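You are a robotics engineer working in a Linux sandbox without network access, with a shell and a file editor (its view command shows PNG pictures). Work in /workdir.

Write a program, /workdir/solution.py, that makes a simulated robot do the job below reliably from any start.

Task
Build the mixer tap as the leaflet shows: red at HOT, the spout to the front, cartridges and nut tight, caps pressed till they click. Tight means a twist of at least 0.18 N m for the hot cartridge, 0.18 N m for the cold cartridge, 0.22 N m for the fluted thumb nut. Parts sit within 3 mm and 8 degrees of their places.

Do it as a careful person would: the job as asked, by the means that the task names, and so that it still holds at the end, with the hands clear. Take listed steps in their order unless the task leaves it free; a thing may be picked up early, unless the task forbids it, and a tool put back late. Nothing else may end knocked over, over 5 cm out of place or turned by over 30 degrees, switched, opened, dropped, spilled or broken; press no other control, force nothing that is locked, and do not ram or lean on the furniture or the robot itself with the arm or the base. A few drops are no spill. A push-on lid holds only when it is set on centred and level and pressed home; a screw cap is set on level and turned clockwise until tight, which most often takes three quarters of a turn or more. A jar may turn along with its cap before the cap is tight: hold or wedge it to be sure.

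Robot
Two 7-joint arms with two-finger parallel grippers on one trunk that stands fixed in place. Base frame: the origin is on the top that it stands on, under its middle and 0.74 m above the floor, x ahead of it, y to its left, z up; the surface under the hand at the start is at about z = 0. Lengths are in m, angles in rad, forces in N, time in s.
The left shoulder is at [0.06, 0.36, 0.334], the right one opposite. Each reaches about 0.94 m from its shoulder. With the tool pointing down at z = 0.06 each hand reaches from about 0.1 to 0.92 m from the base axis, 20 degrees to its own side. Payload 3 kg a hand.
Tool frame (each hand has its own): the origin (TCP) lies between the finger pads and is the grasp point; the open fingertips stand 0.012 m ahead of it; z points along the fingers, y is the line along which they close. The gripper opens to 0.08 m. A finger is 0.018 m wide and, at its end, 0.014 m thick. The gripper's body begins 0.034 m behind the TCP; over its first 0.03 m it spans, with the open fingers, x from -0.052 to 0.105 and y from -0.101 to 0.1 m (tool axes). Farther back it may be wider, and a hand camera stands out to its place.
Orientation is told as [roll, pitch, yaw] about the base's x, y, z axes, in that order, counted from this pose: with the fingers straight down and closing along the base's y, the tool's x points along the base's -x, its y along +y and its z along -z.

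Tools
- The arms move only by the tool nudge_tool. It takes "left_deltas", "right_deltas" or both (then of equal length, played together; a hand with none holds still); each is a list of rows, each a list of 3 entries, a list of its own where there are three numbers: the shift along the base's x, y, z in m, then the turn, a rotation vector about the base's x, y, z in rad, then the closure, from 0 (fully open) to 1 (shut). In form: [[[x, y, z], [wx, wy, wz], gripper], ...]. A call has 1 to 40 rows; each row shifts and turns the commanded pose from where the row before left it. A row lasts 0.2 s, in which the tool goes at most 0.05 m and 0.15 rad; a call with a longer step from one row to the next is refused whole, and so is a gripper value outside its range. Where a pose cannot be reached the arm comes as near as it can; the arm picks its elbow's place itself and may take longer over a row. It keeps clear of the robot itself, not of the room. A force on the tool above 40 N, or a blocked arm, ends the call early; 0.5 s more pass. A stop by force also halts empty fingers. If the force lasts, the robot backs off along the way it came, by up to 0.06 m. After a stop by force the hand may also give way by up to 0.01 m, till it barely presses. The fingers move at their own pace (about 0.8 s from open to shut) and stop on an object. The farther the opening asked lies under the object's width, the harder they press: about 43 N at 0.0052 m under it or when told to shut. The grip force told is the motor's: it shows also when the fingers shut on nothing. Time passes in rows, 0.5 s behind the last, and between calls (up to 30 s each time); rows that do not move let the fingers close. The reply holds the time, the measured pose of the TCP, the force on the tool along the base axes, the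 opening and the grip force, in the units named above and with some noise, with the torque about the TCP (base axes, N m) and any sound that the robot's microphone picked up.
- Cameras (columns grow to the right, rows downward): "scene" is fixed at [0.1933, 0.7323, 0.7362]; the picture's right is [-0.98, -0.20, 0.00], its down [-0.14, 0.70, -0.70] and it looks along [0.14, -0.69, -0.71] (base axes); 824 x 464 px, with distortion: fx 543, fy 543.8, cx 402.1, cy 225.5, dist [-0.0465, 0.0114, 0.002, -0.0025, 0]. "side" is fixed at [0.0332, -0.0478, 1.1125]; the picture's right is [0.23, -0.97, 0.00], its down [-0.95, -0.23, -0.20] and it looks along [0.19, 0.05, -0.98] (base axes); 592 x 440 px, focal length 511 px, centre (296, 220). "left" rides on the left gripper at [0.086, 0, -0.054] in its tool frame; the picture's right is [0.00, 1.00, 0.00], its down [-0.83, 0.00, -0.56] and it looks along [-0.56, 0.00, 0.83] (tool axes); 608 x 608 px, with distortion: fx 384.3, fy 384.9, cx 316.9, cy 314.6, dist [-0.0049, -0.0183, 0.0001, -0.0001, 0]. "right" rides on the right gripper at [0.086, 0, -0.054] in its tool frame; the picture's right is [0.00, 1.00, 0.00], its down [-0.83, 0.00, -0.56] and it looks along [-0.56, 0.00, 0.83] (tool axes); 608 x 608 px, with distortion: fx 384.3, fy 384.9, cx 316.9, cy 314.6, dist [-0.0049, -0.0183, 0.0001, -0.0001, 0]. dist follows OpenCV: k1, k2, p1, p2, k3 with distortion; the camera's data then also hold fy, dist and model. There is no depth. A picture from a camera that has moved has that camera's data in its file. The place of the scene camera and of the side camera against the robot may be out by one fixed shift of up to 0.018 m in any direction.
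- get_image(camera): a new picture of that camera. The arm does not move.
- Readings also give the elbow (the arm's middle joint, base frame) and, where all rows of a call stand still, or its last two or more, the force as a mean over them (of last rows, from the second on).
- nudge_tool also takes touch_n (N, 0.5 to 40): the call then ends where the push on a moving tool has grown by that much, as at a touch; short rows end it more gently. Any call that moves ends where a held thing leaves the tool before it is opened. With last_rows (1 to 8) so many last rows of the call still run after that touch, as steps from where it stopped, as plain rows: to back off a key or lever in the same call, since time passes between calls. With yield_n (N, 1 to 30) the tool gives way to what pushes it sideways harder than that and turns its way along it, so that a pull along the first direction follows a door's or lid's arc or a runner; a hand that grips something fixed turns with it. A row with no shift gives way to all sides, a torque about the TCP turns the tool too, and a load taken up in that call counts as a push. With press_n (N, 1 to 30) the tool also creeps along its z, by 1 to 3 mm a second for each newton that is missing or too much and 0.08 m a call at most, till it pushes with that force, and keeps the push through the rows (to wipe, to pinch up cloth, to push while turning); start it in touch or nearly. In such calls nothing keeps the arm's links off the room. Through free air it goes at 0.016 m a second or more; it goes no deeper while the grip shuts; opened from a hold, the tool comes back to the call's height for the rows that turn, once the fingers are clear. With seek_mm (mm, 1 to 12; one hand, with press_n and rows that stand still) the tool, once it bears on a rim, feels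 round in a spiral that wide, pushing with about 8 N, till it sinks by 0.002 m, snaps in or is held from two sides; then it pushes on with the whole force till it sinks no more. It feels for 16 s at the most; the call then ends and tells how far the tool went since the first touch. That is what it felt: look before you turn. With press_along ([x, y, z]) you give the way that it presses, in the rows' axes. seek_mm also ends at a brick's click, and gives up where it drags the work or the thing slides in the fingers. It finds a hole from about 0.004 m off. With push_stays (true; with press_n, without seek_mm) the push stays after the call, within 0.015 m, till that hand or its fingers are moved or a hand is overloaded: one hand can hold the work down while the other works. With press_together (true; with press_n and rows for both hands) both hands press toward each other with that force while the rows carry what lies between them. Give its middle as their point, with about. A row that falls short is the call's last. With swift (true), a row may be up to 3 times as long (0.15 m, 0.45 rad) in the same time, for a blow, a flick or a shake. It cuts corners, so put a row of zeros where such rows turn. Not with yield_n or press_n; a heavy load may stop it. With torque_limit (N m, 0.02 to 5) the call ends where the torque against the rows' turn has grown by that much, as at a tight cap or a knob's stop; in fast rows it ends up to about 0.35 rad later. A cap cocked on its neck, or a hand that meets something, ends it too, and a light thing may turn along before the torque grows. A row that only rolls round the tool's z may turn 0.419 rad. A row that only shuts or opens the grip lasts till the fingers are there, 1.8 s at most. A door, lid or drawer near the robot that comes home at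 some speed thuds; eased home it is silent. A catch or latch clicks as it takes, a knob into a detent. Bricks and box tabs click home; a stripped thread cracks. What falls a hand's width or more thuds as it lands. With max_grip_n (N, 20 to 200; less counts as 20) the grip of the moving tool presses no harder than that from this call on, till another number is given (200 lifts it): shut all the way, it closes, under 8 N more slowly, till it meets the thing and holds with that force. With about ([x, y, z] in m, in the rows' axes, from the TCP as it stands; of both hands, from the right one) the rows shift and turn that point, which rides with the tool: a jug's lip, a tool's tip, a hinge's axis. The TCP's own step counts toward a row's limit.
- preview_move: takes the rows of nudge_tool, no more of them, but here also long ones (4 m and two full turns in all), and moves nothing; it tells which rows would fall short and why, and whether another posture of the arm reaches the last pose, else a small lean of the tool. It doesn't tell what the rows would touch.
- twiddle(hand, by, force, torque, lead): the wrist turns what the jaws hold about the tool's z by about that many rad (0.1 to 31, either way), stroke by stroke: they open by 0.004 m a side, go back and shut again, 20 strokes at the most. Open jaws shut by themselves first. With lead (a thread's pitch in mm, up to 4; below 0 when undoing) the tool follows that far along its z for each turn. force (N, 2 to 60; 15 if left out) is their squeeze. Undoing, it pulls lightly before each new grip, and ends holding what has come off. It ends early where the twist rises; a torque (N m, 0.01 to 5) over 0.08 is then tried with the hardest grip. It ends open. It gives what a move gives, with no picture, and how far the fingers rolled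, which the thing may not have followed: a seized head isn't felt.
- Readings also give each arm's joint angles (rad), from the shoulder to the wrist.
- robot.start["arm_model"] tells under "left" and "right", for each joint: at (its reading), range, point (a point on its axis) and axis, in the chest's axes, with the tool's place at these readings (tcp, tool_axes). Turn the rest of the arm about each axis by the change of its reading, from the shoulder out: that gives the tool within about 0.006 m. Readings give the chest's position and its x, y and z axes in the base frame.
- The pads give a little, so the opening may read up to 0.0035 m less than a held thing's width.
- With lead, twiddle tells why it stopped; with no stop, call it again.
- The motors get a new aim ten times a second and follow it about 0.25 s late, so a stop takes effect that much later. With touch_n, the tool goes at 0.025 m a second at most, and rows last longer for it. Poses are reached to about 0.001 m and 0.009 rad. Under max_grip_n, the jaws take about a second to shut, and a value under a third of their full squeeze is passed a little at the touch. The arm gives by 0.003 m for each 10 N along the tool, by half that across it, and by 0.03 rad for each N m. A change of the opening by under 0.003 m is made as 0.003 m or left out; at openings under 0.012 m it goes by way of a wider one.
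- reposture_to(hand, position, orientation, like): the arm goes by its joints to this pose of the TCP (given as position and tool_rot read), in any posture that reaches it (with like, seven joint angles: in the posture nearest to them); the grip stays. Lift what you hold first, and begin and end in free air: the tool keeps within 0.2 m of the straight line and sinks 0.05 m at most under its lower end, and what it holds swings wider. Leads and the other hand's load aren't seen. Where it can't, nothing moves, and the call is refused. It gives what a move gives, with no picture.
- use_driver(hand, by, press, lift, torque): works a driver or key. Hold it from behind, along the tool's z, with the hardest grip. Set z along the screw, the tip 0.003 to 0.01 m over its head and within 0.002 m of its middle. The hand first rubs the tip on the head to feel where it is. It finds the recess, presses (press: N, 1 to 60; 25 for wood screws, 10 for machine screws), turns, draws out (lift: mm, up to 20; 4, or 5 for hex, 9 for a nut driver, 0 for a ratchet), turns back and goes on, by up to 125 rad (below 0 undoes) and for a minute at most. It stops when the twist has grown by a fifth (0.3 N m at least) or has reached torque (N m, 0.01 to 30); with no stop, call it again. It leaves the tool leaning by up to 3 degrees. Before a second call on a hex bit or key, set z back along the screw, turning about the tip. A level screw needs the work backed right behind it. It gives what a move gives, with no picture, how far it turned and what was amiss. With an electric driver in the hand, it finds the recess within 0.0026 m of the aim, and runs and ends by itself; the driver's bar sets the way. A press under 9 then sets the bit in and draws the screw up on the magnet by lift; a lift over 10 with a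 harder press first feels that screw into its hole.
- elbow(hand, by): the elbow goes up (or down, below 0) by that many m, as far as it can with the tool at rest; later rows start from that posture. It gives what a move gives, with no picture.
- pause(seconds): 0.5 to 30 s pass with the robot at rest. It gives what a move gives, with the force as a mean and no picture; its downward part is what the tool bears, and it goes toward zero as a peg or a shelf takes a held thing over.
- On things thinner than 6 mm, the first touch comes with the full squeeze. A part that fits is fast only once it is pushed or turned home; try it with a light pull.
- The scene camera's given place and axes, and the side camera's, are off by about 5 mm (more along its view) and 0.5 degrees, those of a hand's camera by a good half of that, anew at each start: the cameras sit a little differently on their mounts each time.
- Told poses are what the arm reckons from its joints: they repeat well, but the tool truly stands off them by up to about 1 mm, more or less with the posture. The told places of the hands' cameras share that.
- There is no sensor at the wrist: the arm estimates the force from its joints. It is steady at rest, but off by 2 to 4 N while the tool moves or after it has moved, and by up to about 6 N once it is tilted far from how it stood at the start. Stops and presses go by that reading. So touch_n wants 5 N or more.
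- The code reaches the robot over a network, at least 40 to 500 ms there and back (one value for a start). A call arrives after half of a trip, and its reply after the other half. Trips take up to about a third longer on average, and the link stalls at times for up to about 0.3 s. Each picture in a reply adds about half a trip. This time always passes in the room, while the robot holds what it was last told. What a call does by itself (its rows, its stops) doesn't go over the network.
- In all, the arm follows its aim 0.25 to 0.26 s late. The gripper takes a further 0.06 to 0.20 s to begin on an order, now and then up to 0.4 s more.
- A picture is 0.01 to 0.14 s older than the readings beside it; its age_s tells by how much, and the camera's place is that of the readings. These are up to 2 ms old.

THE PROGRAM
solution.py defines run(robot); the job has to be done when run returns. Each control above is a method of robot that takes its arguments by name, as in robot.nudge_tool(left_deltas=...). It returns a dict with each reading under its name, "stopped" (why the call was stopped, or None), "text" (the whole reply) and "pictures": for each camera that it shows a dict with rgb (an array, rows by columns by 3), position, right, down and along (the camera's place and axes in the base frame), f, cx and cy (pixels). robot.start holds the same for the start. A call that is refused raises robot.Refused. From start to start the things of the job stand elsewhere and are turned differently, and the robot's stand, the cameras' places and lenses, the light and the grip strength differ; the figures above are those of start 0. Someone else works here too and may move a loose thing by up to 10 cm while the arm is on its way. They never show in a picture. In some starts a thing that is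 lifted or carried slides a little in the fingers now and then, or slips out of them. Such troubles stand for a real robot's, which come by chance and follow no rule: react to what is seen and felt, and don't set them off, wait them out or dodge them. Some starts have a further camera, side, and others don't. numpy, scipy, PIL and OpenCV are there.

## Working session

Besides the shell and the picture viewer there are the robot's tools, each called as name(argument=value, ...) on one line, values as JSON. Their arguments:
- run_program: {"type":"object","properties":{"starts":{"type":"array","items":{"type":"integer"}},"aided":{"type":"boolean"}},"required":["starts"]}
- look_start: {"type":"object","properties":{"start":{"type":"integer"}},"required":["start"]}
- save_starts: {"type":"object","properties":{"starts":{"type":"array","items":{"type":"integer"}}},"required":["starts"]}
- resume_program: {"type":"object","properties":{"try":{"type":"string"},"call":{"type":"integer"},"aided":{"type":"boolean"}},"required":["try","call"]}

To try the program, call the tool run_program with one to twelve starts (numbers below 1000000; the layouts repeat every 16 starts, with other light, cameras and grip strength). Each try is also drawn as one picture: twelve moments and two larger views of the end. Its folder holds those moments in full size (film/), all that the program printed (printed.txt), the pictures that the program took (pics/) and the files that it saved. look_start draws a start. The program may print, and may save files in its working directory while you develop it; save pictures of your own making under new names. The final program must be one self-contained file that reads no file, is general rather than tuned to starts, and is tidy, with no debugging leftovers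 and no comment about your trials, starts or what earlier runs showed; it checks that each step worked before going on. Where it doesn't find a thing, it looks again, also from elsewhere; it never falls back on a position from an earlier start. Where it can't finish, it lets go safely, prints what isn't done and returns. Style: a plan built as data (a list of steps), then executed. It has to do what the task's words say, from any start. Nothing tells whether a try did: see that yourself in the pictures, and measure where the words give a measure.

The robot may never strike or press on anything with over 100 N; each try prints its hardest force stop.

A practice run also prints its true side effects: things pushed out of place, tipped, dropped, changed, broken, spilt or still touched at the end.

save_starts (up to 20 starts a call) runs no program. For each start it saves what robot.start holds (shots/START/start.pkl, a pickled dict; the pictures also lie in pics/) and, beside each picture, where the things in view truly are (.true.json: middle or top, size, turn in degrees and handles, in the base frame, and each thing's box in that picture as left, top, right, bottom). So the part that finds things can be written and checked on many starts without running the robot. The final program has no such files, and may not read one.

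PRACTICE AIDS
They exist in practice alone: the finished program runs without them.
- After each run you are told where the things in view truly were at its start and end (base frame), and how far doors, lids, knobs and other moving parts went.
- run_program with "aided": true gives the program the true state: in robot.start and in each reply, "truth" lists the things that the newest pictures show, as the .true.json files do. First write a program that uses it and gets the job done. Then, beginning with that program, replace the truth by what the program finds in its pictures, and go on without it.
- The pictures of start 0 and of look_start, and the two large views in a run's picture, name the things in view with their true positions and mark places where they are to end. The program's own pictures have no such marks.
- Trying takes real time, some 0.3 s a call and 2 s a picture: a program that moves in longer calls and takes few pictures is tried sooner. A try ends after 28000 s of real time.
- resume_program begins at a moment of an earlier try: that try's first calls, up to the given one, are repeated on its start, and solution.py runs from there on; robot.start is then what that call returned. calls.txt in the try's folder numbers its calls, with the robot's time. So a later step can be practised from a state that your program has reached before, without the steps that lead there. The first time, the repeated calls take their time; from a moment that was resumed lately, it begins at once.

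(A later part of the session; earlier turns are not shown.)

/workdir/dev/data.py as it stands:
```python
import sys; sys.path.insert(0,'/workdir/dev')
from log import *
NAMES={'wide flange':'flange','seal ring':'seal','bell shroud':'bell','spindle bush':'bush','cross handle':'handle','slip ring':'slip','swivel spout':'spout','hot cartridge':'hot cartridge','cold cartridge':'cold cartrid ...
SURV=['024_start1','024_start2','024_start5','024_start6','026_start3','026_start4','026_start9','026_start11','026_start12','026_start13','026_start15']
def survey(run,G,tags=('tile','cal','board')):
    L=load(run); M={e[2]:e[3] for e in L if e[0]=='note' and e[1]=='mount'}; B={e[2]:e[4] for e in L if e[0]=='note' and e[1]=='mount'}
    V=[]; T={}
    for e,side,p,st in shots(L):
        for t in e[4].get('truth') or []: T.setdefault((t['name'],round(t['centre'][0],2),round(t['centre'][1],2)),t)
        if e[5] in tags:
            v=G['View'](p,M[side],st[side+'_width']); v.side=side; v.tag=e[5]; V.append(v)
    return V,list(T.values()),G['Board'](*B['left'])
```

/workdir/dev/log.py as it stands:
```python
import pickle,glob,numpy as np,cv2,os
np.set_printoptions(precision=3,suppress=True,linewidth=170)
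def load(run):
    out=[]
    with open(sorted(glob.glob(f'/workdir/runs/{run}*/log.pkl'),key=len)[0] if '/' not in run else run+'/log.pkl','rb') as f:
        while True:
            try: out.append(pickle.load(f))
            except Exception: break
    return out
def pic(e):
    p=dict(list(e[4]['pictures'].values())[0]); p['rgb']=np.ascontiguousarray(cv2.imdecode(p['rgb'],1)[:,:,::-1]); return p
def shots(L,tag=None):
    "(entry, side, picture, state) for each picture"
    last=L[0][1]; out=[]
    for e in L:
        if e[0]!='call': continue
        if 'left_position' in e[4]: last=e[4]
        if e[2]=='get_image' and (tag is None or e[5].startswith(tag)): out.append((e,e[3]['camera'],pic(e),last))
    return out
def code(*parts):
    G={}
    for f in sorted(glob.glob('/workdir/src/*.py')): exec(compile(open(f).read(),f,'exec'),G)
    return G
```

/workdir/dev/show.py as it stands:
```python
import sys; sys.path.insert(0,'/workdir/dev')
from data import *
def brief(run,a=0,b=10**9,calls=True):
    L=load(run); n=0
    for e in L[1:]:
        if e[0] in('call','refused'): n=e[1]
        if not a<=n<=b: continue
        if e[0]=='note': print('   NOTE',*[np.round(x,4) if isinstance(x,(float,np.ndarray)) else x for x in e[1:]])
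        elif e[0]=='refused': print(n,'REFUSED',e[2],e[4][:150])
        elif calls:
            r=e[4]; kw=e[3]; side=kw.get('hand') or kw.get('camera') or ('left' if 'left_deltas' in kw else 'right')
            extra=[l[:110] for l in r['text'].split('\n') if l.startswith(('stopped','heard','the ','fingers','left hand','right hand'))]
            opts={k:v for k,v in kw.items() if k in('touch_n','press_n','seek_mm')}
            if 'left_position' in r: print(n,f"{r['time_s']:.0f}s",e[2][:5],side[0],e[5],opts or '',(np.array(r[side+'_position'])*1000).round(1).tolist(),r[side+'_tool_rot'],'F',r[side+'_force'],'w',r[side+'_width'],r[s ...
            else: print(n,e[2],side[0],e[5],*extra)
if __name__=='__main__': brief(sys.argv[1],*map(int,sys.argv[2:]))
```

```bash
cd /workdir && cat src/70_job.py
```

```text
# ---------------------------------------------------------------- the job

class Job:
    """The two arms, the room, and the things that the steps are made of."""

    def __init__(self, robot):
        self.link = Link(robot)
        left, right = (robot.start[f'{side}_position'][1] for side in ('left', 'right'))
        self.room = Room((min(right - 0.12, -0.5), max(left + 0.12, 0.5)), np.array([[0.5, -1.0], [0.5, 1.0]]))
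        self.arms = [Arm(self.link, self.room, side) for side in ('left', 'right')][::1 if left + right > 0 else -1]
        self.arms[0].other, self.arms[1].other = self.arms[::-1]
        self.room.shoulders = [arm.chain.shoulder for arm in self.arms]
        self.refused = []
        self.last_fall = None

    def use(self, arm):
        """Makes this the working arm, with the other out of its way."""
        self.arms = [arm, arm.other]
        arm.other.rest()
        return arm

    # -- finding

    def find_board(self):
        between = np.mean([self.link.robot.start[f'{arm.side}_position'][1] for arm in self.arms])
        for aside, yaw in grid([0, 0.2, -0.2], [0, 0.8]):
            target = np.array([0.34, between + aside, 0])
            for arm in self.arms:
                for view in arm.look_at(target, 0.44, yaw):
                    board = spot_board(view, target)
                    if board:
                        return board
        raise Trouble('the board does not show')

    def calibrate(self, arm):
        """Learns how an arm's camera sits, and where that arm finds the board."""
        board, views = self.room.board, []
        for along, distance, yaw, leans in (
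                (0, 0.32, 0, (0.6, 0.45, 0.75, 0.3)), (0.05, 0.24, -1.4, (0, 0.15, 0.3)),
                (-0.06, 0.24, -0.5, (0.6, 0.45, 0.75, 0.3)), (0.06, 0.24, 0.5, (0, 0.15, 0.3, 0.5)),
                (-0.05, 0.24, 1.5, (0.2, 0, 0.4)), (0, 0.24, 2.7, (0, 0.2))):
            tag(self, 'cal')
            views += arm.look_at(board.place([LABEL_AT[0], along, LABEL_AT[2]]), distance, yaw, leans)
        arm.mount, arm.board = fit_mount_and_board(views, board)
        self.room.board = arm.board
        note(self, 'mount', arm.side, arm.mount, (arm.board.xy, arm.board.yaw))

    def look_over(self, targets, distance, yaw=0.0, leans=STRAIGHT_DOWN):
        """Views of points on the table, each from the nearer arm if it can."""
        views, waiting = [], dict(enumerate(targets))
        for arm, nearer_only in zip(self.arms + self.arms[:1], (True, False, False)):
            if arm.board is None:
                self.calibrate(self.use(arm))
            tag(self, 'tile')
            for key, at in list(waiting.items()):
                if not nearer_only or norm(at - arm.chain.shoulder) <= norm(at - arm.other.chain.shoulder):
                    for view in self.use(arm).look_at(at, distance, yaw, leans):
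                        views.append(view)
                        del waiting[key]
        return views

    def look_round(self, target, distance, first):
        """Views of a point from three sides, the first at one of these leans."""
        sides = ((0, first), (1.8, SLANTING), (-1.8, SLANTING))
        return [view for yaw, leans in sides for view in self.look_over([target], distance, yaw, leans)]

    def loose(self):
        """How many parts of each kind are still to be fitted."""
        fitted = [part.kind for part in self.room.fitted.values()]
        return {kind: kind.count - fitted.count(kind) for kind in KINDS.values() if fitted.count(kind) < kind.count}

    def missing(self):
        return [kind for kind, count in self.loose().items() if len(self.room.of_kind(kind)) < count]

    def survey(self, shift=0.0, yaw=0.0):
        middle = self.room.board.xy[1]
        targets = [np.array([x, middle + y + shift, 0]) for y in (-0.39, -0.13, 0.13, 0.39) for x in (0.2, 0.5)]
        views = self.look_over(targets, 0.38, yaw)
        leaflet = None if self.room.racks else find_leaflet(views, self.room.board)
        if leaflet is not None:
            self.room.leaflet = leaflet
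        self.room.take_stock(views, Area([0.33, middle], (0.36, 0.66), 1.5 * MM), self.loose())
        return views

    def sift(self, views, near, reach):
        """Looks in some views for the missing parts, however they may lie, and measures its finds from close by."""
        room = self.room
        for kind in self.missing():
            ground = Ground(room, near, reach)
            guesses = [guess for guess in locate(room.discounted(views, kind, 0.5), kind, ground)
                       if all(norm((guess.middle - known.foot)[:2]) > 7 * MM for known in room.parts)]
            for guess in (guess for guess in guesses[:3] if guess.score > 0.7 * guesses[0].score > 0):
                close = self.look_round(guess.middle, 0.22, SLANTING)
                if len(close) > 1:
                    part = inspect(room.discounted(close, kind, 0.9), guess, ground)
                    part.score = pose_score(room.discounted(close, kind, 0.5), kind, ground, 0.6, True)(
                        part.middle[None], part.axes[None])[0]
                    note(self, 'sift', kind.name, guess.score, part.score, part.middle, np.degrees(part.tilt), part.foot, part.axes)
                    if part.score > (0.72 if kind.height > 30 else 0.8):
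                        room.parts.append(part.settled())
                        break
                    part.score -= 0.07 * np.log(np.max(reach) / NEAR_FALL)  # a wide search turns up more likenesses
                    room.doubtful.append(part)

    def search_round(self, near, upright):
        """Looks for what is missing round a place, where it may be taken to stand upright or not."""
        target = point(near, 0)
        if upright:
            views = self.look_over([target], 0.36, 0.6) + self.look_over([target], 0.3, -0.6)
            self.room.take_stock(views, Area(near[:2], 0.24, 1.5 * MM), self.loose())
        if self.missing():
            views = self.look_round(target, 0.34, STRAIGHT_DOWN)
            for reach in (FAR_FALL, NEAR_FALL):
                self.sift(views, near, reach)

    def search(self):
        """Looks for what is missing over the whole table, from new sides."""
        for shift, yaw in ((0.06, 0.6), (-0.06, -0.6)):
            if self.missing():
                self.sift(self.survey(shift, yaw), [0.33, self.room.board.xy[1]], (0.36, 0.66))

    def find(self, kind):
        """The loose parts of a kind. Where one is missing it is looked for, and at worst the best guess is taken."""
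        room = self.room
        if kind in self.missing():
            room.mirages = [part for part in room.mirages if isinstance(part, Fallen)]
            self.search()
        guesses = [part for part in room.doubtful if part.kind is kind and part.score > 0.45]
        if kind in self.missing() and guesses:
            room.parts.append(max(guesses, key=lambda part: part.score))
        room.doubtful.clear()
        if not room.of_kind(kind):
            raise Trouble(f'no {kind.name} is to be seen')
        return room.of_kind(kind)

    # -- taking

    def come_down(self, way):
        """Goes to an approach's gate, and makes sure that the arm reaches its pose from there."""
        arm = self.use(way.arm)
        self.refused.append(way)
        arm.travel(way.gate)
        if not arm.can_glide(way.pose.level(min(way.gate.at[2], way.pose.at[2] + LOOK_HEIGHT)), way.pose):
            raise Trouble(f'the {arm.side} arm cannot reach down there')
        self.refused.pop()
        arm.way = way

    def lose(self, part, why):
        """Forgets where a part was taken to be, so that it is looked for again."""
        self.room.parts.remove(part)
        if isinstance(part, Fallen):
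            self.room.fell_near = part.middle
        else:
            self.room.lost_near = part.foot
        raise Trouble(why)

    def look_closely(self, arm, part, hold):
        """Measures an upright part from just over it, and returns the pose at which to take it."""
        tag(self, 'pre ' + part.kind.name)
        view = arm.look()
        seen = refine(view, refine(view, part, 0.008), 1.5 * MM, 0, 0.15)
        note(self, 'pre', part.kind.name, part.foot, part.yaw, seen.foot, seen.yaw, seen.score, face_shows(view, seen))
        if face_shows(view, seen) < 0.3:
            self.room.mirages.append(part)
            self.lose(part, f'the {part.kind.name} is not where it was')
        part.foot, part.yaw = seen.foot, seen.yaw
        pose = hold.pose(part.foot, part.yaw)
        if self.room.gap(hand_at(pose, arm.opening), passed_round(part)) < 0:
            raise Trouble(f'the {part.kind.name} lies otherwise than it seemed')
        return pose

    def take(self, part, way, hold):
        """Closes the jaws on a part as planned."""
        arm, kind, upright = way.arm, part.kind, isinstance(part, Part)
        self.use(arm).set_opening(way.opening)
        self.come_down(way)
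        arm.feel(way.pose.moved(LOOK_HEIGHT * UP), 8, 0.02)
        pose = self.look_closely(arm, part, hold) if upright else way.pose
        self.refused.append(way)
        arm.glide(pose.moved(0.03 * UP + max(0, kind.height * MM - pose.at[2] + part.foot[2]) * UP * 0.5), 0.02)
        if not self.reach(arm, pose):
            self.lose(part, f'the hand met something on its way down to the {kind.name}')
        arm.set_opening(0.0, kind.grip)
        if not hold.fits(arm.read('width')) or arm.read('grip_force') < 8:
            self.room.mirages += [] if upright or arm.read('width') > hold.narrowest() else [part]
            arm.set_opening(way.opening)
            self.lose(part, f'the jaws did not close on the {kind.name} as they should')
        self.refused.pop()
        self.room.parts.remove(part)
        foot = (part.foot - arm.read('position')) @ arm.measured_axes() * [1, 0, 1]
        arm.hold = replace(hold, foot=foot) if upright else hold
        return arm

    @staticmethod
    def reach(arm, pose):
        """Goes gently down to a pose. False where something stops the hand above it."""
        return any(arm.feel(pose, step=step) or arm.read('position')[2] < pose.at[2] + 2 * MM for step in (4 * MM, 2 * MM))

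    # -- setting down

    def deliver(self, arm, goal):
        """Sets the held part at its goal and lets go. Returns the part as it then stands."""
        hold, name, home = arm.hold, arm.hold.kind.name, goal.foot(arm, goal.home)
        if hold.kind.squashed and arm.read('width') < (hold.kind.width - 2) * MM:  # it drops home as it springs round
            goal = replace(goal, home=goal.entry + MM, caught=goal.entry + 4 * MM)
        way = delivery(arm, hold, goal, self.refused)
        if way is None:
            raise Trouble(f'the {arm.side} hand cannot bring the {name} to its place')
        low = hold.foot_at(way.pose.at, way.pose.axes)[2]
        over = way.pose.moved((goal.entry + 6 * MM - low) * UP)
        tag(self, 'carry ' + name)
        if not arm.carry(over, way.pose):
            note(self, 'high', name)
            arm.leave()
            self.come_down(way)
            arm.glide(over, 0.02)
        arm.way = way
        tag(self, 'insert ' + name)
        self.insert(arm, way.pose, goal)
        height = arm.foot_height()
        note(self, 'in', name, height, low)
        if height > goal.caught and goal.entry > goal.home and arm.feel(arm.pose.moved(5 * MM * UP), 8, MM):
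            raise Trouble(f'the {name} did not go onto its place')
        part = hold.fallen.moved(arm.pose.at, arm.axes) if hold.fallen else Part(hold.kind, home, way.pose.yaw + hold.twist)
        arm.hold = None
        arm.set_opening(way.opening)
        arm.glide(arm.pose.level(max(way.pose.at[2] + 0.04, goal.entry + 0.03)), 0.02)
        return part

    @staticmethod
    def insert(arm, pose, goal):
        """Lowers the held part to a pose, and feels for the way where it catches on a rim."""
        low = arm.hold.foot_at(pose.at, pose.axes)[2]
        arm.feel(pose.moved(-0.5 * MM * UP), step=2 * MM)
        if goal.push:
            arm.feel(pose.moved(-4.5 * MM * UP), goal.push, 1.5 * MM)
        elif arm.foot_height() > low + 2 * MM:
            arm.feel(pose.moved(-0.5 * MM * UP), 9, 1.5 * MM)
        if arm.foot_height() > min(goal.caught, low + 3 * MM) and goal.entry > goal.home:
            arm.nudge([arm.row()] * 3, press_n=10, seek_mm=4, press_along=[0, 0, -1])
            arm.take_measured_pose()
            if arm.foot_height() > low + MM:
                arm.feel(arm.pose.moved((low - arm.foot_height()) * UP), max(9, goal.push), 1.5 * MM)

    def put_aside(self, arm):
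        """Stands the held part on the bare table, where it is easy to take again, and looks at it there."""
        kind, loose, room = arm.hold.kind, arm.hold.loose, self.room
        home = max(0.0, MM - hand_at(arm.hold.pose(np.zeros(3), 0), arm.hold.openings()[1])[:, 2].min())
        area = Area([0.41, room.board.xy[1]], (0.21, 0.54), 0.03)
        feet = area.points(0.0)[room.open_table(area)].astype(float)
        own, other = (norm(feet[:, :2] - one.chain.shoulder[:2], axis=1) for one in (arm, arm.other))
        feet = feet[(own > 0.3) & (own < 0.7) & (other > 0.25)]
        free = np.minimum(gap_to_posts(feet[:, None], room.posts()), room.gap_to_furniture(feet[:, None]) - 0.02)
        handy = np.minimum(free, 0.11) - 0.1 * norm(feet - arm.pose.level(0).at, axis=1)
        for foot in feet[np.argsort(-handy)[:40]]:
            yaws = [yaw for yaw in np.arange(18) * np.pi / 9 if room.gap(foot + kind.footprint(yaw)) > 0.02]
            goal = Goal(lambda _: foot[:2], home, home + 6 * MM, home, yaws)
            if delivery(arm, arm.hold, goal, self.refused):
                part = self.deliver(arm, goal)
                arm.leave()
                if isinstance(part, Fallen) and part.on_edge():  # a picture would not tell which face is its top
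                    room.parts.append(part.on_edge())
                else:
                    self.search_round(foot, upright=not loose)
                return
        raise Trouble('there is no free place on the table')

    def make_room(self, part):
        """Puts aside the neighbour that keeps the hands from a part."""
        def hinders(other):
            self.room.parts.remove(other)
            way, _ = choose_grasp(self.arms, part, None, self.refused)
            self.room.parts.append(other)
            return way is not None

        gaps = {other: gap_to_posts(part.foot[None], other.posts()) for other in self.room.parts if other is not part}
        near = sorted((other for other in gaps if gaps[other] < 0.13), key=gaps.get)
        for other in chain(filter(hinders, near), near):
            way, hold = choose_grasp(self.arms, other, None, self.refused)
            if way:
                return self.put_aside(self.take(other, way, hold))
        self.refused.clear()
        raise Trouble(f'no hand can get at the {part.kind.name}')

    def fetch(self, kind, goal):
        """The arm that holds a part of this kind so that it can bring it to the goal."""
        for _ in range(6):
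            parts = sorted(self.find(kind), key=lambda part: norm(part.foot[:2] - goal.spot(self.arms[0])))
            fallen = [(None, part) for part in parts if isinstance(part, Fallen)]
            for wanted, part in chain(fallen, product((goal, None), (part for part in parts if isinstance(part, Part)))):
                way, hold = choose_grasp(self.arms, part, wanted, self.refused)
                if way:
                    note(self, 'plan', kind.name, way.arm.side, way.pose, way.opening, way.cost, wanted is None)
                    arm = self.take(part, way, hold)
                    if wanted:
                        return arm
                    self.put_aside(arm)
                    break
            else:
                self.make_room(parts[0])
        for part in self.room.of_kind(kind):
            if isinstance(part, Fallen):
                self.room.mirages.append(part)
                self.lose(part, f'what looks like the {kind.name} does not come to stand')
        raise Trouble(f'no hand can bring the {kind.name} to its place')

    # -- working on the tap

    def topmost(self):
        return list(self.room.fitted.values())[-1]

    def unseat(self, why):
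        """Counts the part that was fitted last as loose again, where it stands."""
        self.room.parts.append(self.room.fitted.popitem()[1])
        raise Unseated(why)

    def stand_over(self, spot, yaws, opening, around, extra=lambda way: 0):
        """Brings a hand, fingers straight down, to over a spot (as its arm finds it) where it works on some parts."""
        ways = [approach(arm, Pose(spot(arm), yaw), [opening], around) for arm in self.arms for yaw in yaws]
        way = cheapest((way for way in ways if way and not like_any(way.arm, way.pose, self.refused)),
                       lambda way: extra(way) + 0.3 * (way.arm is not self.arms[0]))
        if way is None:
            self.refused.clear()
            raise Trouble('no hand reaches the place')
        self.use(way.arm).set_opening(opening)
        self.come_down(way)
        return way

    def pinch(self, spot, yaw, opening, around, grip=200):
        """Shuts and opens the jaws at a spot, which centres what is between them. False where they don't come down."""
        way = self.stand_over(spot, [yaw, yaw + np.pi], opening, around)
        arm = way.arm
        arm.glide(way.pose.moved(0.03 * UP), 0.02)
        down = self.reach(arm, way.pose)
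        if down:
            arm.set_opening(0.0, grip)
            note(self, 'pinch', arm.read('width'))
            arm.set_opening(float(arm.read('width')) + 0.015)
        arm.glide(way.pose.moved(0.045 * UP), 0.02)
        return down

    def touch_top(self, seat, highest, lowest, opening):
        """The height at which the fingertips meet something on a seat; None where they meet nothing."""
        way = self.stand_over(lambda arm: point(arm.board.seat(seat), lowest + FINGERTIPS),
                              self.room.board.yaw + np.arange(8) * np.pi / 4, opening, self.stack(seat))
        arm = way.arm
        arm.feel(way.pose.level(highest + FINGERTIPS), 8, 0.02)
        arm.feel(way.pose.moved(-2 * MM * UP), 9, 2 * MM)
        height = arm.read('position')[2] - FINGERTIPS
        arm.glide(arm.pose.moved(0.04 * UP), 0.02)
        return height if height > lowest else None

    def feel_for(self, kind, seat, goal):
        """A part that has slipped over a seat and is felt to have fallen onto it as it should, or None."""
        room, xy = self.room, self.room.board.seat(seat)
        near, self.last_fall = self.last_fall, None
        there = [part for part in room.of_kind(kind) if isinstance(part, Fallen) and norm(part.foot[:2] - xy) < 5 * MM]
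        if near is None or norm(near[:2] - xy) > 0.04 or not (there or kind in self.missing()):
            return None
        room.parts = [part for part in room.parts if part not in there]
        top = (kind.face if kind.flats else kind.height) * MM
        inside = max([radius + 2.5 for radius, end in SEAT_PROFILES[seat] if end * MM > goal.home + top - 2 * MM] + [6.5])
        height = self.touch_top(seat, goal.entry + top + 0.013, goal.home + top - 3 * MM, 2 * inside * MM)
        note(self, 'felt', kind.name, height and height - top)
        if height and height - top < (goal.caught + MM if goal.push else goal.home + 2.5 * MM):
            return Part(kind, goal.foot(self.arms[0], goal.home), goal.yaws[0])
        self.arms[0].leave()
        room.parts += there or ([Part(kind, goal.foot(self.arms[0], height - top), goal.yaws[0])] if height else [])
        return None

    def stack(self, seat):
        return [part for (where, _), part in self.room.fitted.items() if where == seat]

    # -- after a trouble

    def recover(self):
        """Brings the working hand up empty, with what it held put aside, and looks for what was lost."""
        arm = self.arms[0]
        if arm.hold:
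            self.put_aside(arm)
        if arm.read('grip_force') > 8 and arm.read('width') > 0.5 * MM:  # what has slid may still hang in the jaws
            arm.set_opening(min(FULL_OPENING, float(arm.read('width')) + 0.015))
        arm.leave()
        fell, lost = self.room.fell_near, self.room.lost_near
        self.room.fell_near = self.room.lost_near = None
        if fell is not None:
            self.last_fall = fell
            self.search_round(fell, upright=False)
        if lost is not None:
            self.search_round(lost, upright=True)

    def finish(self):
        """Lets go of what is still held, on whatever is under it, and takes the hands away."""
        for arm in self.arms:
            with suppress(Trouble):
                if arm.hold:
                    arm.feel(arm.pose.moved(-arm.foot_height() * UP), step=5 * MM)
                    opening, arm.hold = arm.hold.openings()[1], None
                    arm.set_opening(opening)
            arm.hold = None
            with suppress(Trouble):
                arm.leave()
                arm.rest()
```

```bash
cd /workdir && cat src/75_steps.py src/80_plan.py
```

```text
# ---------------------------------------------------------------- the steps

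@dataclass(frozen=True)
class Survey:
    def __str__(self):
        return 'find the board and the parts'

    def do(self, job):
        job.room.settle_round(job.find_board())
        job.survey()
        job.search()


@dataclass(frozen=True)
class Fit:
    """Takes a part and sets it on a seat. Heights are those of its foot, in mm."""
    part: str
    seat: str
    entry: float
    caught: float
    home: float
    push: float = 0
    yaw: float = 0

    def __str__(self):
        return f'set the {self.part} on the {self.seat} seat'

    def do(self, job):
        kind = KINDS[self.part]
        count = kind.limbs or 18
        yaws = job.room.board.yaw + self.yaw + np.arange(count) * 2 * np.pi / count
        goal = Goal(lambda arm: arm.board.seat(self.seat), self.entry * MM, self.caught * MM, self.home * MM, yaws, self.push)
        job.room.fitted[self.seat, self.home] = job.feel_for(kind, self.seat, goal) or job.deliver(job.fetch(kind, goal), goal)
        tag(job, 'done ' + kind.name); job.arms[0].look()
        job.arms[0].leave()


@dataclass(frozen=True)
class Centre:
    """Pinches a seal together with its seat from two sides, so that it cannot stay caught on the seat's rim."""
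    seat: str
    tips: float     # the height of the fingertips

    def __str__(self):
        return f'centre the seal on the {self.seat} seat'

    def do(self, job):
        seal = job.topmost()
        for yaw in job.room.board.yaw + np.radians([45, 135]):
            job.arms[0].leave()
            job.pinch(lambda arm: point(arm.board.seat(self.seat), self.tips * MM + FINGERTIPS), yaw, 46 * MM,
                      job.stack(self.seat), seal.kind.grip)
        tag(job, 'centred')
        sits = seal_sits(job.arms[0].look(), seal)
        job.arms[0].leave()
        if not sits:
            job.unseat('the seal does not sit as it should')


@dataclass(frozen=True)
class Tighten:
    """Screws the topmost part of a seat down until it is tight."""
    seat: str
    grip: float     # the height of the grasp point over the part's foot
    home: float
    pitch: float
    torque: float

    def __str__(self):
        return f'tighten the part on the {self.seat} seat'

    @staticmethod
    def awkwardness(way):
        """The cost of a folded elbow, and of a wrist that has too little room for half a turn."""
        kinematics = way.arm.chain
        clockwise = -np.sign(kinematics.forward(way.joints)[3][6, 2])
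        off_centre = way.joints[6] + clockwise * np.pi / 2 - (kinematics.low[6] + kinematics.high[6]) / 2
        return 5 * max(0, way.joints[3] - 2.6) + abs(off_centre)

    def screw(self, job, part, by):
        """Turns the part on by an angle, or off by one below 0. True where the twist rose to the torque."""
        count = part.kind.flats or 12
        way = job.stand_over(lambda arm: point(arm.board.seat(self.seat), part.foot[2] + self.grip * MM),
                             part.yaw + np.arange(count) * 2 * np.pi / count, (2 * part.kind.radius + 12) * MM,
                             job.stack(self.seat), self.awkwardness)
        arm = way.arm
        tag(job, 'tighten')
        job.refused.append(way)
        arm.glide(way.pose.moved(0.03 * UP), 0.02)
        if not job.reach(arm, way.pose):
            raise Trouble(f'the hand does not come down round the {part.kind.name}')
        reply = arm.move('twiddle', hand=arm.side, by=by, force=20, torque=self.torque * (1 if by > 0 else 2),
                         lead=float(np.copysign(self.pitch, by)))
        arm.take_measured_pose()
        arm.opening = float(arm.read('width'))
        rolled = np.copysign(float(re.search(r'fingers rolled: (\S+)', reply['text'])[1]), by)
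        part.foot[2] = max(self.home * MM, part.foot[2] - rolled / (2 * np.pi) * self.pitch * MM)
        note(job, 'twiddle', part.kind.name, rolled, part.foot[2], reply['stopped'])
        if arm.opening < way.opening - 5 * MM:
            arm.set_opening(way.opening)
        if 'passed its limit' in reply['text']:
            raise Trouble(f'the hand was stopped while turning the {part.kind.name}')
        job.refused.pop()
        arm.leave()
        return 'rose to the torque' in reply['text']

    def do(self, job):
        part, jams = job.topmost(), 0
        top = (self.home + part.kind.height) * MM
        for _ in range(20):
            if jams < 2 and self.screw(job, part, 3 * np.pi):
                height = job.touch_top(self.seat, top + 0.014, top - 3 * MM, 0.0)
                job.arms[0].leave()
                note(job, 'gauge', part.kind.name, height and height - top)
                part.foot[2] = (height or top) - part.kind.height * MM
                if height and height < top + 1.8 * MM:
                    return
                jams += 1
        self.screw(job, part, -9.5 * np.pi)
        job.unseat(f'the {part.kind.name} does not come tight')


@dataclass(frozen=True)
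class Press:
    """Presses the topmost part of a seat home with the fingertips."""
    seat: str
    opening: float
    home: float
    slack: float    # how far over its home it may end
    click: bool = False

    def __str__(self):
        return f'press the part on the {self.seat} seat home'

    def do(self, job):
        part = job.topmost()
        reach = (part.kind.height + 12) * MM
        way = job.stand_over(lambda arm: point(arm.board.seat(self.seat), self.home * MM + reach),
                             job.room.board.yaw + np.arange(8) * np.pi / 4, self.opening * MM, job.stack(self.seat))
        arm = way.arm
        tag(job, 'press ' + part.kind.name)
        arm.glide(way.pose.moved(0.02 * UP), 0.02)
        job.link.sounds.clear()
        for force in (6, 14, 27, 36):
            arm.feel(way.pose.moved(-0.014 * UP), force, 2 * MM if force < 10 else 0.7 * MM)
            over = arm.read('position')[2] - way.pose.at[2]
            clicked = self.click and any('snap' in sound or 'click' in sound for sound in job.link.sounds)
            note(job, 'press', part.kind.name, self.home * MM + over, list(job.link.sounds), force)
            home = clicked or (abs(over) < self.slack * MM and force > (30 if self.click else 10))
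            arm.glide(way.pose.moved((over + 2 * MM) * UP), 0.01)
            if home:
                break
        arm.leave()
        if not home:
            job.unseat(f'the {part.kind.name} does not go home')
        part.foot[2] = self.home * MM


@dataclass(frozen=True)
class Swivel:
    """Turns the spout on its post until it points to the front, or by some degrees to the left of it."""
    offset: float
    slack: float

    def __str__(self):
        return 'turn the spout to the front'

    def do(self, job):
        spout = next(part for part in job.stack('middle') if part.kind.name == 'spout')
        wanted = job.room.board.yaw + np.pi + np.radians(self.offset)
        tube = point(0.084 * heading(wanted), spout.foot[2] + 0.042)
        for _ in range(4):
            arm = job.arms[0]
            tag(job, 'spout')
            views = arm.look_at(spout.foot + tube * [0.7, 0.7, 0.4], 0.2, 0, (0.6, 0.45, 0.75, 0.3))
            if not views:
                job.use(arm.other)
                continue
            seen = replace(spout, foot=point(arm.board.seat('middle'), spout.foot[2]), yaw=wanted)
            spout.yaw = refine(views[0], seen, yaw=0.5).yaw
            note(job, 'swivel', np.degrees(spout.yaw - wanted), self.offset)
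            if abs(spout.yaw - wanted) < np.radians(self.slack):
                return
            job.pinch(lambda arm: point(arm.board.seat('middle'), 0) + tube, wanted, FULL_OPENING, [spout])
            job.arms[0].leave()
        raise Trouble('the spout does not turn to the front')


# ---------------------------------------------------------------- the plan

SIDES = ('hot', 'cold')
PLAN = [
    Survey(),
    *(Fit('flange', seat, entry=50.4, caught=29, home=24) for seat in SIDES),
    *(step for seat in SIDES for step in (
        Fit('seal', seat, entry=50.4, caught=48.8, home=46),
        Centre(seat, tips=42))),
    *(step for seat in SIDES for step in (
        Fit(f'{seat} cartridge', seat, entry=51, caught=48.5, home=45),
        Tighten(seat, grip=27, home=41, pitch=1.5, torque=0.32))),
    *(Fit('bell', seat, entry=97.7, caught=39, home=34) for seat in SIDES),
    *(Fit('bush', seat, entry=97.7, caught=84, home=77) for seat in SIDES),
    *(step for seat in SIDES for step in (
        Fit('handle', seat, entry=97.7, caught=94, home=85, push=14),
        Press(seat, opening=13, home=77.4, slack=1))),
    *(step for seat, colour in zip(SIDES, ('red', 'blue')) for step in (
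        Fit(f'{colour} cap', seat, entry=97.7, caught=95, home=93, push=10),
        Press(seat, opening=0, home=91.7, slack=0.6, click=True))),
    Fit('slip ring', 'middle', entry=93.6, caught=72, home=40),
    Fit('spout', 'middle', entry=93.6, caught=52, home=45, yaw=np.pi + np.radians(5)),
    Fit('slip ring', 'middle', entry=93.6, caught=81.5, home=77),
    Swivel(offset=5, slack=2),  # tightening the nut drags the spout back by about as much
    Fit('nut', 'middle', entry=93.6, caught=91.7, home=88.9),
    Tighten('middle', grip=15.5, home=82, pitch=1.25, torque=0.38),
    Swivel(offset=0, slack=4.5)]
TRIES = 8


def run(robot):
    robot = Spy(robot)
    job = Job(robot)
    number, troubles = 0, Counter()
    while number < len(PLAN) and max(troubles.values(), default=0) < TRIES:
        step = PLAN[number]
        note(job, 'step', str(step))
        try:
            job.recover()
            step.do(job)
            job.refused.clear()
            number += 1
        except Trouble as trouble:
            print(f'While trying to {step}: {trouble}.')
            note(job, 'trouble', str(step), str(trouble))
            troubles[number] += 1
            number -= isinstance(trouble, Unseated)
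    job.finish()
    print('Not done from ' + str(PLAN[number]) if number < len(PLAN) else 'The tap is built.')
    robot.close()
```

```bash
cd /workdir && sed -n 105,170p src/40_room.py; sed -n 1,40p src/50_arm.py; cat dev/spy.py dev/inject.py dev/replay.py dev/plantest.py
```

```text
    def gap(self, points, without=()):
        posts = np.reshape(self.posts(without), (-1, 6))
        low, high = (f(points.reshape(-1, 3), 0) for f in (np.min, np.max))
        beside = np.maximum(np.minimum(posts[:, :2], posts[:, 2:4]) - high[:2], low[:2] - np.maximum(posts[:, :2], posts[:, 2:4]))
        near = (beside.max(1) - posts[:, 4] < 0.04) & (posts[:, 5] > low[2] - 0.04)
        return np.minimum(np.minimum(gap_to_posts(points, posts[near]), self.gap_to_furniture(points)), 0.04)

    def heights_over(self, points, margin):
        """For sets of points (k, n, 3), how far each set is above the table and the things within a margin of it."""
        posts = np.array(self.posts())
        near = offsets_from_posts(points.mean(1), posts)[0] < 0.18
        offsets = (offsets_from_posts(some, posts[which]) for some, which in zip(points, near))
        return np.minimum([above[aside < margin].min(initial=1) for aside, above in offsets], points[..., 2].min(1))

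    def open_table(self, area):
        """Where in an area the bare table lies, off the board, the leaflet and the robot."""
        points = area.points(0.0)[..., None, :]
        on_board = abs((points[..., 0, :] - point(self.board.xy, 0)) @ turn(UP, self.board.yaw))[..., :2] < BOARD_HALF
        return (~on_board.all(-1) & (self.gap_to_furniture(points) > 0) & (points[..., 0, 0] > -0.03)
                & (gap_to_posts(points, trunk_posts(self.shoulders)) > -0.01))

    def take_stock(self, views, area, wanted):
        """Adds the wanted parts that the views show in an area, and finds the racks there anew."""
        coarse = Area(area.xy.mean((0, 1)), np.ptp(area.xy, (0, 1)) / 2, 3 * MM)
        covered = face_map(views, coarse, KINDS['flange'], 0.0)[1].astype(np.float32)
        racks = find_racks(views, coarse, self.open_table(coarse))
        if len(racks) < 2:
            racks += [old for old in self.racks if coarse.value_at(covered, old.xy) < 0.5
                      and all(norm(old.xy - new.xy) > 0.12 for new in racks)]
        self.racks = racks
        allowed, found = self.open_table(area), []
        for kind in (kind for kind in wanted if len(self.of_kind(kind)) < wanted[kind]):
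            found += candidates(views, area, kind, 0.0, allowed)
            if kind.racked:
                found += [part for part in candidates(views, area, kind, kind.racked * MM, allowed)
                          if any(rack.holds(part.foot) for rack in racks)]
        for part in sorted(found, key=self.likelihood, reverse=True):
            taken = any(norm((part.foot - other.foot)[:2]) < (part.kind.radius + other.kind.radius - 5) * MM
                        for other in self.parts + [seen for seen in self.mirages if seen.kind is part.kind])
            if self.likelihood(part) > 0.72 and not taken and len(self.of_kind(part.kind)) < wanted[part.kind]:
                part.yaw += sum(rack.yaw for rack in racks if rack.holds(part.foot))
                self.parts.append(part)

    def likelihood(self, part):
        """A find's score, weighed by where it lies and by how much of the part was checked."""
        on_rack = gap_to_posts(part.foot[None] * [1, 1, 0], [s for rack in self.racks for s in rack.posts()]) < 0
        if part.foot[2] > 0:
            return part.score + 0.15
        return 0.0 if on_rack else part.score + 0.12 * bool(part.kind.limbs) - 0.1 * bool(part.kind.racked)

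    def of_kind(self, kind):
        return [part for part in self.parts if part.kind is kind]


# ---------------------------------------------------------------- the arms

class Link:
    """The robot, with its latest readings and the sounds it has heard."""

    def __init__(self, robot):
        self.robot = robot
        self.readings = robot.start
        self.sounds = []

    def call(self, name, **arguments):
        try:
            reply = getattr(self.robot, name)(**arguments)
        except self.robot.Refused as refusal:
            raise Trouble(f'{name} was refused: {refusal}') from refusal
        if 'left_position' in reply:
            self.readings = reply
            self.sounds += [line for line in reply['text'].splitlines() if line.startswith('heard')]
        return reply


class Arm:
    """One arm: where it is told to be, what it holds, and its moves."""

    def __init__(self, link, room, side):
        start = link.robot.start
        self.link, self.room, self.side = link, room, side
        self.chain = Chain(start['arm_model'][side], np.array(start['chest position']), start['chest axes'])
        self.other = None
        self.mount = np.zeros(6)
        self.board = None
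        self.hold = None
        self.way = None
        self.rests = {}
        self.opening = FULL_OPENING
        self.take_measured_pose()

    def read(self, name):
        return np.array(self.link.readings[f'{self.side}_{name}'])

import pickle as _pk, time as _time
def _plain(x):
    if hasattr(x, '__dataclass_fields__'):
        return x.name if isinstance(x, Kind) else {k: _plain(getattr(x, k)) for k in x.__dataclass_fields__}
    if isinstance(x, (list, tuple)): return [_plain(v) for v in x]
    return x.copy() if isinstance(x, np.ndarray) else x
def note(job, *a): job.link.robot.note(*_plain(a))
def tag(job, t): job.link.robot.tag = t
class Spy:
    def __init__(s, robot):
        s.r = robot; s.start = robot.start; s.Refused = robot.Refused; s.tag = ''; s.n = 0; s.last = robot.start
        s.f = open('log.pkl', 'wb'); s.t0 = _time.time()
        _pk.dump(('start', {k: v for k, v in robot.start.items() if k != 'pictures'}), s.f)
    def note(s, *a): _pk.dump(('note', *a), s.f); s.f.flush()
    def close(s): s.f.flush(); print('real', round(_time.time() - s.t0), 'cpu', round(_time.process_time()))
    def __getattr__(s, name):
        def call(**kw):
            s.n += 1
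            try: r = getattr(s.r, name)(**kw)
            except s.Refused as e:
                _pk.dump(('refused', s.n, name, kw, str(e)), s.f); raise
            d = dict(r)
            if d.get('pictures'):
                d['pictures'] = {c: {**p, 'rgb': cv2.imencode('.jpg', p['rgb'][:, :, ::-1], [cv2.IMWRITE_JPEG_QUALITY, 98, cv2.IMWRITE_JPEG_SAMPLING_FACTOR, cv2.IMWRITE_JPEG_SAMPLING_FACTOR_444])[1]} for c, p in d['pictures'].items()}
            if 'left_position' in r: s.last = r
            _pk.dump(('call', s.n, name, kw, d, s.tag, _time.time() - s.t0), s.f); s.f.flush()
            return r
        return call




class Butter(Spy):
    "Practice only: opens the jaws for a moment in the middle of some carries."
    P = 0.3; KINDS = None
    def __init__(s, robot):
        super().__init__(robot); s.job = None; s.done = set()
        s.rng = np.random.default_rng(int(abs(robot.start['pictures']['scene']['position'][0]) * 1e7) % 100000)
    def nudge_tool(s, **kw):
        call = _Spy.__getattr__(s, 'nudge_tool')
        key = next(k for k in kw if k.endswith('_deltas')); rows = kw[key]; step = len(s.job.room.fitted)
        arm = s.job.arms[0]
        if s.tag.startswith('carry') and arm.hold and len(rows) > 5 and len(kw) == 1 and step not in s.done:
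            s.done.add(step)
            if s.rng.random() < s.P and (not s.KINDS or arm.hold.kind.name in s.KINDS):
                k = int(s.rng.integers(1, len(rows) - 2))
                g = max(0.0, 1 - (float(arm.read('width')) + 0.008) / 0.08)
                call(**{key: (rows[:k] + [[r[0], r[1], g] for r in rows[k:k + 3]])[:40]})
                note(s.job, 'drop', arm.hold.kind.name, k, len(rows))
                print('dropped', arm.hold.kind.name, end='; ')
                return call(**{key: [arm.row()]})
        return call(**kw)


_Job = Job
def Job(robot):
    robot.job = _Job(robot)
    return robot.job
_Spy = Spy
def run(robot, _run=run):
    global Spy
    Spy = lambda r: Butter(r)
    _run(robot)
"replay(run, n): the job object as it stood when call n+1 was about to be made (or at the end)"
import sys,os,json; sys.path.insert(0,'/workdir/dev')
from log import *
class Stop(BaseException): pass
class Tape:
    class Refused(Exception): pass
    def __init__(s,run,n):
        s.L=load(run); s.start=dict(s.L[0][1]); s.calls=[e for e in s.L if e[0] in('call','refused')]; s.i=0; s.n=n
        k=run.split('start')[1]
        for f in (f'/workdir/shots/{k}/start.pkl',):
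            if os.path.exists(f): s.start['pictures']=pickle.load(open(f,'rb'))['pictures']
    def __getattr__(s,name):
        def call(**kw):
            if s.i>=len(s.calls) or s.calls[s.i][1]>s.n: raise Stop()
            e=s.calls[s.i]
            if e[2]!=name: print('DIVERGED at',e[1],e[2],name); raise Stop()
            s.i+=1
            if e[0]=='refused': raise s.Refused(e[4])
            r=dict(e[4])
            if r.get('pictures'): r['pictures']={c:pic(e) for c in r['pictures']}
            return r
        return call
def replay(run,n,file=None):
    G={}; cwd=os.getcwd(); os.chdir('/workdir/tmp')
    exec(compile(open(file or f'/workdir/runs/{run}/solution.py').read(),'sol','exec'),G)
    jobs=[]; C=G.get('_Job',G['Job']); init=C.__init__
    def grab(self,robot): jobs.append(self); init(self,robot)
    C.__init__=grab
    try: G['run'](Tape(run,n))
    except Stop: pass
    os.chdir(cwd); return jobs[0],G
import sys,time; sys.path.insert(0,'/workdir/dev')
from data import *
G=code(); G['note']=G['tag']=lambda *a:None; globals().update(G)
class F:
    class Refused(Exception): pass
def setup(run):
    V,T,B=survey(run,G,('tile',)); f=F(); f.start=load(run)[0][1]
    job=Job(f); job.room.settle_round(B); job.room.leaflet=find_leaflet(V,B)
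    for a in job.arms: a.board=B
    job.room.take_stock(V,Area([.33,B.xy[1]],(.36,.66),1.5*MM),job.loose()); return job
if __name__=='__main__':
  for run in (sys.argv[1:] or SURV):
    job=setup(run); out=[]
    for st in PLAN:
        if isinstance(st,Fit):
            kind=KINDS[st.part]; count=kind.limbs or 18
            yaws=job.room.board.yaw+(st.yaw or 0)+np.arange(count)*2*np.pi/count
            goal=Goal(lambda arm: arm.board.seat(st.seat),st.entry*MM,st.caught*MM,st.home*MM,yaws,st.push)
            parts=sorted(job.room.of_kind(kind),key=lambda p:norm(p.foot[:2]-goal.spot(job.arms[0]))); t0=time.time(); res=None
            for wanted in (goal,None):
                for p in parts:
                    way,hold=choose_grasp(job.arms,p,wanted,[])
                    if way: res=wanted; break
                if way: break
            if not way: out.append(f'**{st.part} NONE {parts[0].foot.round(2)}'); p=parts[0]
            else:
                d=delivery(way.arm,hold,goal,[]); job.arms=[way.arm,way.arm.other]
                out.append(f"{st.part[:4]}:{way.arm.side[0]}{hold.lean:g} c{way.cost:.1f}"+(f"+{d.cost:.1f}" if d else ' **REGRASP')+(f" up{((d.pose.at+d.pose.axes@hold.foot)[2]-goal.home)*1e3:.1f}" if d and (d.pose.at+d.pose.axes@hold.foot)[2]-goal.home>1e-4 else '')+f" {time.time()-t0:.0f}s")
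            job.room.parts.remove(p); job.room.fitted[st.seat,st.home]=Part(kind,point(goal.spot(job.arms[0]),goal.home),yaws[0])
        elif isinstance(st,(Tighten,Press)): list(job.room.fitted.values())[-1].foot[2]=st.home*MM
    print(run,job.room.board.xy.round(2),' | '.join(out),flush=True)
```

```bash
cd /workdir && export OMP_NUM_THREADS=1; python dev/notes.py 039_start2 | cut -c1-220 | head -70
```

```text
45 plan flange right [484, 100, 14] yaw -0.8 lean 0 
56 in flange 24.1/24.0
61 plan flange left [41, -155, 17] yaw -6.0 lean 0.8 
63 TROUBLE the left arm finds no clear way
63 plan flange left [43, -154, 16] yaw -6.0 lean 0.92 
63 TROUBLE the left arm finds no clear way
63 plan flange right [43, -154, 16] yaw -6.0 lean 0.92 
74 in flange 24.6/24.0
79 plan seal right [150, 223, 38] yaw -0.3 lean 0.2 
82 TROUBLE the right arm cannot reach down there
82 plan seal right [150, 223, 39] yaw -1.6 lean 0.35 
84 TROUBLE the right arm cannot reach down there
84 plan seal right [154, 224, 39] yaw 0.3 lean 0.92 
86 TROUBLE the right arm cannot reach down there
86 plan seal right [150, 223, 39] yaw -0.8 lean 0.5 
89 TROUBLE the right arm cannot reach down there
89 plan seal right [152, 223, 39] yaw 0.3 lean 0.8 
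92 TROUBLE the right arm cannot reach down there
92 plan seal left [154, 224, 39] yaw 0.3 lean 0.92 
96 TROUBLE the left arm cannot reach down there
96 plan seal left [152, 223, 39] yaw 0.3 lean 0.8 
98 TROUBLE the left arm cannot reach down there
98 plan seal left [360, -317, 37] yaw -4.1 lean 0 
108 drop seal 24 38
109 TROUBLE the seal slipped out of the left hand
```

```bash
cd /workdir && export OMP_NUM_THREADS=1; python dev/show.py 039_start2 58 100 | cut -c1-420
```

```text
58 111s nudge r insert flange  [369.6, 48.3, 81.1] [-0.004, -0.002, -0.782] F [-0.7, -0.1, 0.3] w 0.0595 0.0
59 get_image r done flange
60 112s nudge r done flange  [369.5, 48.0, 93.8] [-0.004, -0.002, -0.782] F [-0.5, -0.4, 0.5] w 0.0595 0.0
61 114s nudge r done flange  [369.4, 47.8, 160.9] [-0.004, -0.002, -0.782] F [-1.0, -0.7, 0.6] w 0.0595 0.0
   NOTE step set the flange on the cold seat
   NOTE plan flange left {'at': array([ 0.041, -0.155,  0.017]), 'yaw': np.float64(-6.021385919380436), 'lean': 0.8} 0.072 2.7574 False
62 122s repos r done flange  [393.0, -541.9, 654.2] [-0.002, -0.002, -0.496] F [0.0, -0.4, 0.6] w 0.0595 0.0
63 124s nudge l done flange  [426.4, 459.3, 654.4] [-0.001, 0.0, 0.265] F [0.5, -0.4, -0.9] w 0.0719 0.0
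   NOTE trouble set the flange on the cold seat the left arm finds no clear way
   NOTE step set the flange on the cold seat
   NOTE plan flange left {'at': array([ 0.043, -0.154,  0.016]), 'yaw': np.float64(-6.021385919380436), 'lean': 0.92} 0.072 2.7477 False
   NOTE trouble set the flange on the cold seat the left arm finds no clear way
   NOTE step set the flange on the cold seat
   NOTE plan flange right {'at': array([ 0.043, -0.154,  0.016]), 'yaw': np.float64(-6.021385919380436), 'lean': 0.92} 0.072 3.0052 False
64 136s nudge r done flange  [393.6, -541.7, 654.0] [-0.002, -0.002, -0.496] F [-0.1, -0.3, 0.5] w 0.0716 0.2
65 140s repos r done flange  [42.7, -154.0, 160.3] [0.001, 0.922, 0.265] F [-1.9, -0.8, -1.8] w 0.0716 0.0
66 preview_move r done flange
67 144s nudge r done flange {'touch_n': 8} [42.9, -154.4, 70.6] [0.002, 0.923, 0.265] F [-2.0, -0.1, -1.5] w 0.0716 0.2
68 get_image r pre flange
   NOTE pre flange [ 0.039 -0.155  0.   ] 0.0 [ 0.039 -0.157  0.   ] 0.0 0.5078 0.8496
69 146s nudge r pre flange  [42.4, -155.5, 45.7] [0.002, 0.923, 0.265] F [-1.7, 0.1, -0.9] w 0.0716 0.1
70 148s nudge r pre flange {'touch_n': 6} [43.0, -155.3, 16.1] [0.002, 0.921, 0.265] F [-2.1, -0.4, -1.7] w 0.0716 0.1
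71 150s nudge r pre flange  [43.0, -155.3, 16.1] [0.004, 0.921, 0.265] F [-2.1, -0.4, -1.5] w 0.0502 35.8
72 preview_move r carry flange
73 157s nudge r carry flange  [374.4, -108.0, 72.6] [0.002, 0.923, -0.082] F [-0.3, -1.2, -1.3] w 0.0502 36.0
74 161s nudge r insert flange {'touch_n': 6} [374.1, -108.1, 40.7] [0.002, 0.923, -0.082] F [-0.6, -0.4, -1.3] w 0.0502 35.7
   NOTE in flange 0.0246 0.024
75 162s nudge r insert flange  [374.0, -108.2, 40.4] [0.002, 0.923, -0.082] F [-0.7, -0.4, -1.1] w 0.0601 0.0
76 164s nudge r insert flange  [373.9, -108.5, 81.4] [0.002, 0.92, -0.084] F [-1.4, -0.1, -1.5] w 0.0601 0.1
77 get_image r done flange
78 165s nudge r done flange  [374.0, -108.7, 95.5] [0.002, 0.92, -0.084] F [-1.5, -0.2, -2.1] w 0.0601 0.0
79 166s nudge r done flange  [373.5, -108.8, 161.1] [0.0, 0.918, -0.085] F [-1.2, 0.0, -1.5] w 0.0601 0.0
   NOTE step set the seal on the hot seat
   NOTE plan seal right {'at': array([0.15 , 0.223, 0.038]), 'yaw': np.float64(-0.26179938779914935), 'lean': 0.2} 0.0384 5.1892 False
80 170s nudge r done flange  [373.5, -108.5, 160.6] [0.002, 0.92, -0.084] F [-1.2, -0.1, -1.7] w 0.0381 0.0
81 173s repos r done flange  [193.5, 156.2, 160.3] [0.0, 0.197, -0.262] F [-1.4, 0.5, 0.1] w 0.0381 0.1
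82 preview_move r done flange right hand would fall short: row 2 (row 2: the arm would meet the robot's body; short by 0.032 m and 0.0 rad; 
   NOTE trouble set the seal on the hot seat the right arm cannot reach down there
   NOTE step set the seal on the hot seat
   NOTE plan seal right {'at': array([0.15 , 0.223, 0.039]), 'yaw': np.float64(-1.5707963267948968), 'lean': 0.35} 0.0384 5.8601 False
83 184s repos r done flange  [193.9, 155.8, 160.1] [-0.002, 0.347, -1.574] F [1.0, -1.5, 0.8] w 0.0381 0.0
84 preview_move r done flange right hand would fall short: row 2 (row 2: the arm would meet the robot's body; short by 0.036 m and 0.0 rad; 
   NOTE trouble set the seal on the hot seat the right arm cannot reach down there
   NOTE step set the seal on the hot seat
   NOTE plan seal right {'at': array([0.154, 0.224, 0.039]), 'yaw': np.float64(0.26179938779914935), 'lean': 0.92} 0.0384 4.4082 False
85 193s repos r done flange  [176.6, 191.1, 159.7] [0.003, 0.918, 0.267] F [-1.7, 0.2, -2.1] w 0.0381 0.0
86 preview_move r done flange right hand would fall short: row 1, 2 (row 1: the arm would meet the robot's body; short by 0.014 m and 0.0 ra
   NOTE trouble set the seal on the hot seat the right arm cannot reach down there
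   NOTE step set the seal on the hot seat
   NOTE plan seal right {'at': array([0.15 , 0.223, 0.039]), 'yaw': np.float64(-0.7853981633974485), 'lean': 0.5} 0.0384 5.4954 False
87 197s repos r done flange  [185.7, 174.0, 190.0] [-0.005, 0.711, -0.269] F [-0.4, 0.2, -1.3] w 0.0381 0.1
88 199s repos r done flange  [194.2, 155.7, 160.0] [0.003, 0.501, -0.787] F [0.3, -0.3, -0.5] w 0.0381 0.1
89 preview_move r done flange right hand would fall short: row 2 (row 2: the arm would meet the robot's body; short by 0.024 m and 0.0 rad; 
   NOTE trouble set the seal on the hot seat the right arm cannot reach down there
   NOTE step set the seal on the hot seat
   NOTE plan seal right {'at': array([0.152, 0.223, 0.039]), 'yaw': np.float64(0.26179938779914935), 'lean': 0.8} 0.0384 4.9074 False
90 205s repos r done flange  [155.2, 48.6, 320.6] [-0.002, 0.0, 1.342] F [0.0, -0.3, 1.2] w 0.0381 0.0
91 207s repos r done flange  [174.5, 190.6, 159.8] [-0.005, 0.803, 0.26] F [-1.2, -0.5, -1.3] w 0.0381 0.0
92 preview_move r done flange right hand would fall short: row 1, 2 (row 1: the arm would meet the robot's body; short by 0.023 m and 0.0 ra
   NOTE trouble set the seal on the hot seat the right arm cannot reach down there
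   NOTE step set the seal on the hot seat
   NOTE plan seal left {'at': array([0.154, 0.224, 0.039]), 'yaw': np.float64(0.26179938779914935), 'lean': 0.92} 0.0384 4.6205 False
93 214s repos r done flange  [393.7, -541.5, 654.2] [0.004, -0.002, -0.494] F [-1.5, 0.1, 1.0] w 0.0381 0.0
94 215s nudge l done flange  [426.5, 459.0, 654.2] [-0.001, 0.0, 0.263] F [-0.1, -0.4, -0.5] w 0.0381 0.1
95 218s repos l done flange  [177.1, 190.8, 160.1] [0.004, 0.92, 0.264] F [0.8, 0.5, -1.3] w 0.0381 0.0
96 preview_move l done flange left hand would fall short: row 1, 2 (row 1: the arm would meet the robot's body; short by 0.014 m and 0.0 rad
   NOTE trouble set the seal on the hot seat the left arm cannot reach down there
   NOTE step set the seal on the hot seat
   NOTE plan seal left {'at': array([0.152, 0.223, 0.039]), 'yaw': np.float64(0.26179938779914935), 'lean': 0.8} 0.0384 6.3292 False
97 222s repos l done flange  [174.7, 190.4, 160.4] [-0.004, 0.801, 0.26] F [-0.6, -0.1, 0.2] w 0.0381 0.0
98 preview_move l done flange left hand would fall short: row 1, 2 (row 1: the arm would meet the robot's body; short by 0.024 m and 0.0 rad
   NOTE trouble set the seal on the hot seat the left arm cannot reach down there
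   NOTE step set the seal on the hot seat
   NOTE plan seal left {'at': array([ 0.36 , -0.317,  0.037]), 'yaw': np.float64(-4.084070449666731), 'lean': 0} 0.0504 0.009 False
99 227s nudge l done flange  [174.5, 190.5, 160.3] [-0.003, 0.802, 0.26] F [-0.5, -0.2, 0.5] w 0.0499 0.0
100 233s repos l done flange  [359.9, -317.2, 159.4] [-0.003, -0.002, 2.197] F [-0.5, 1.2, -0.9] w 0.0499 0.1
```

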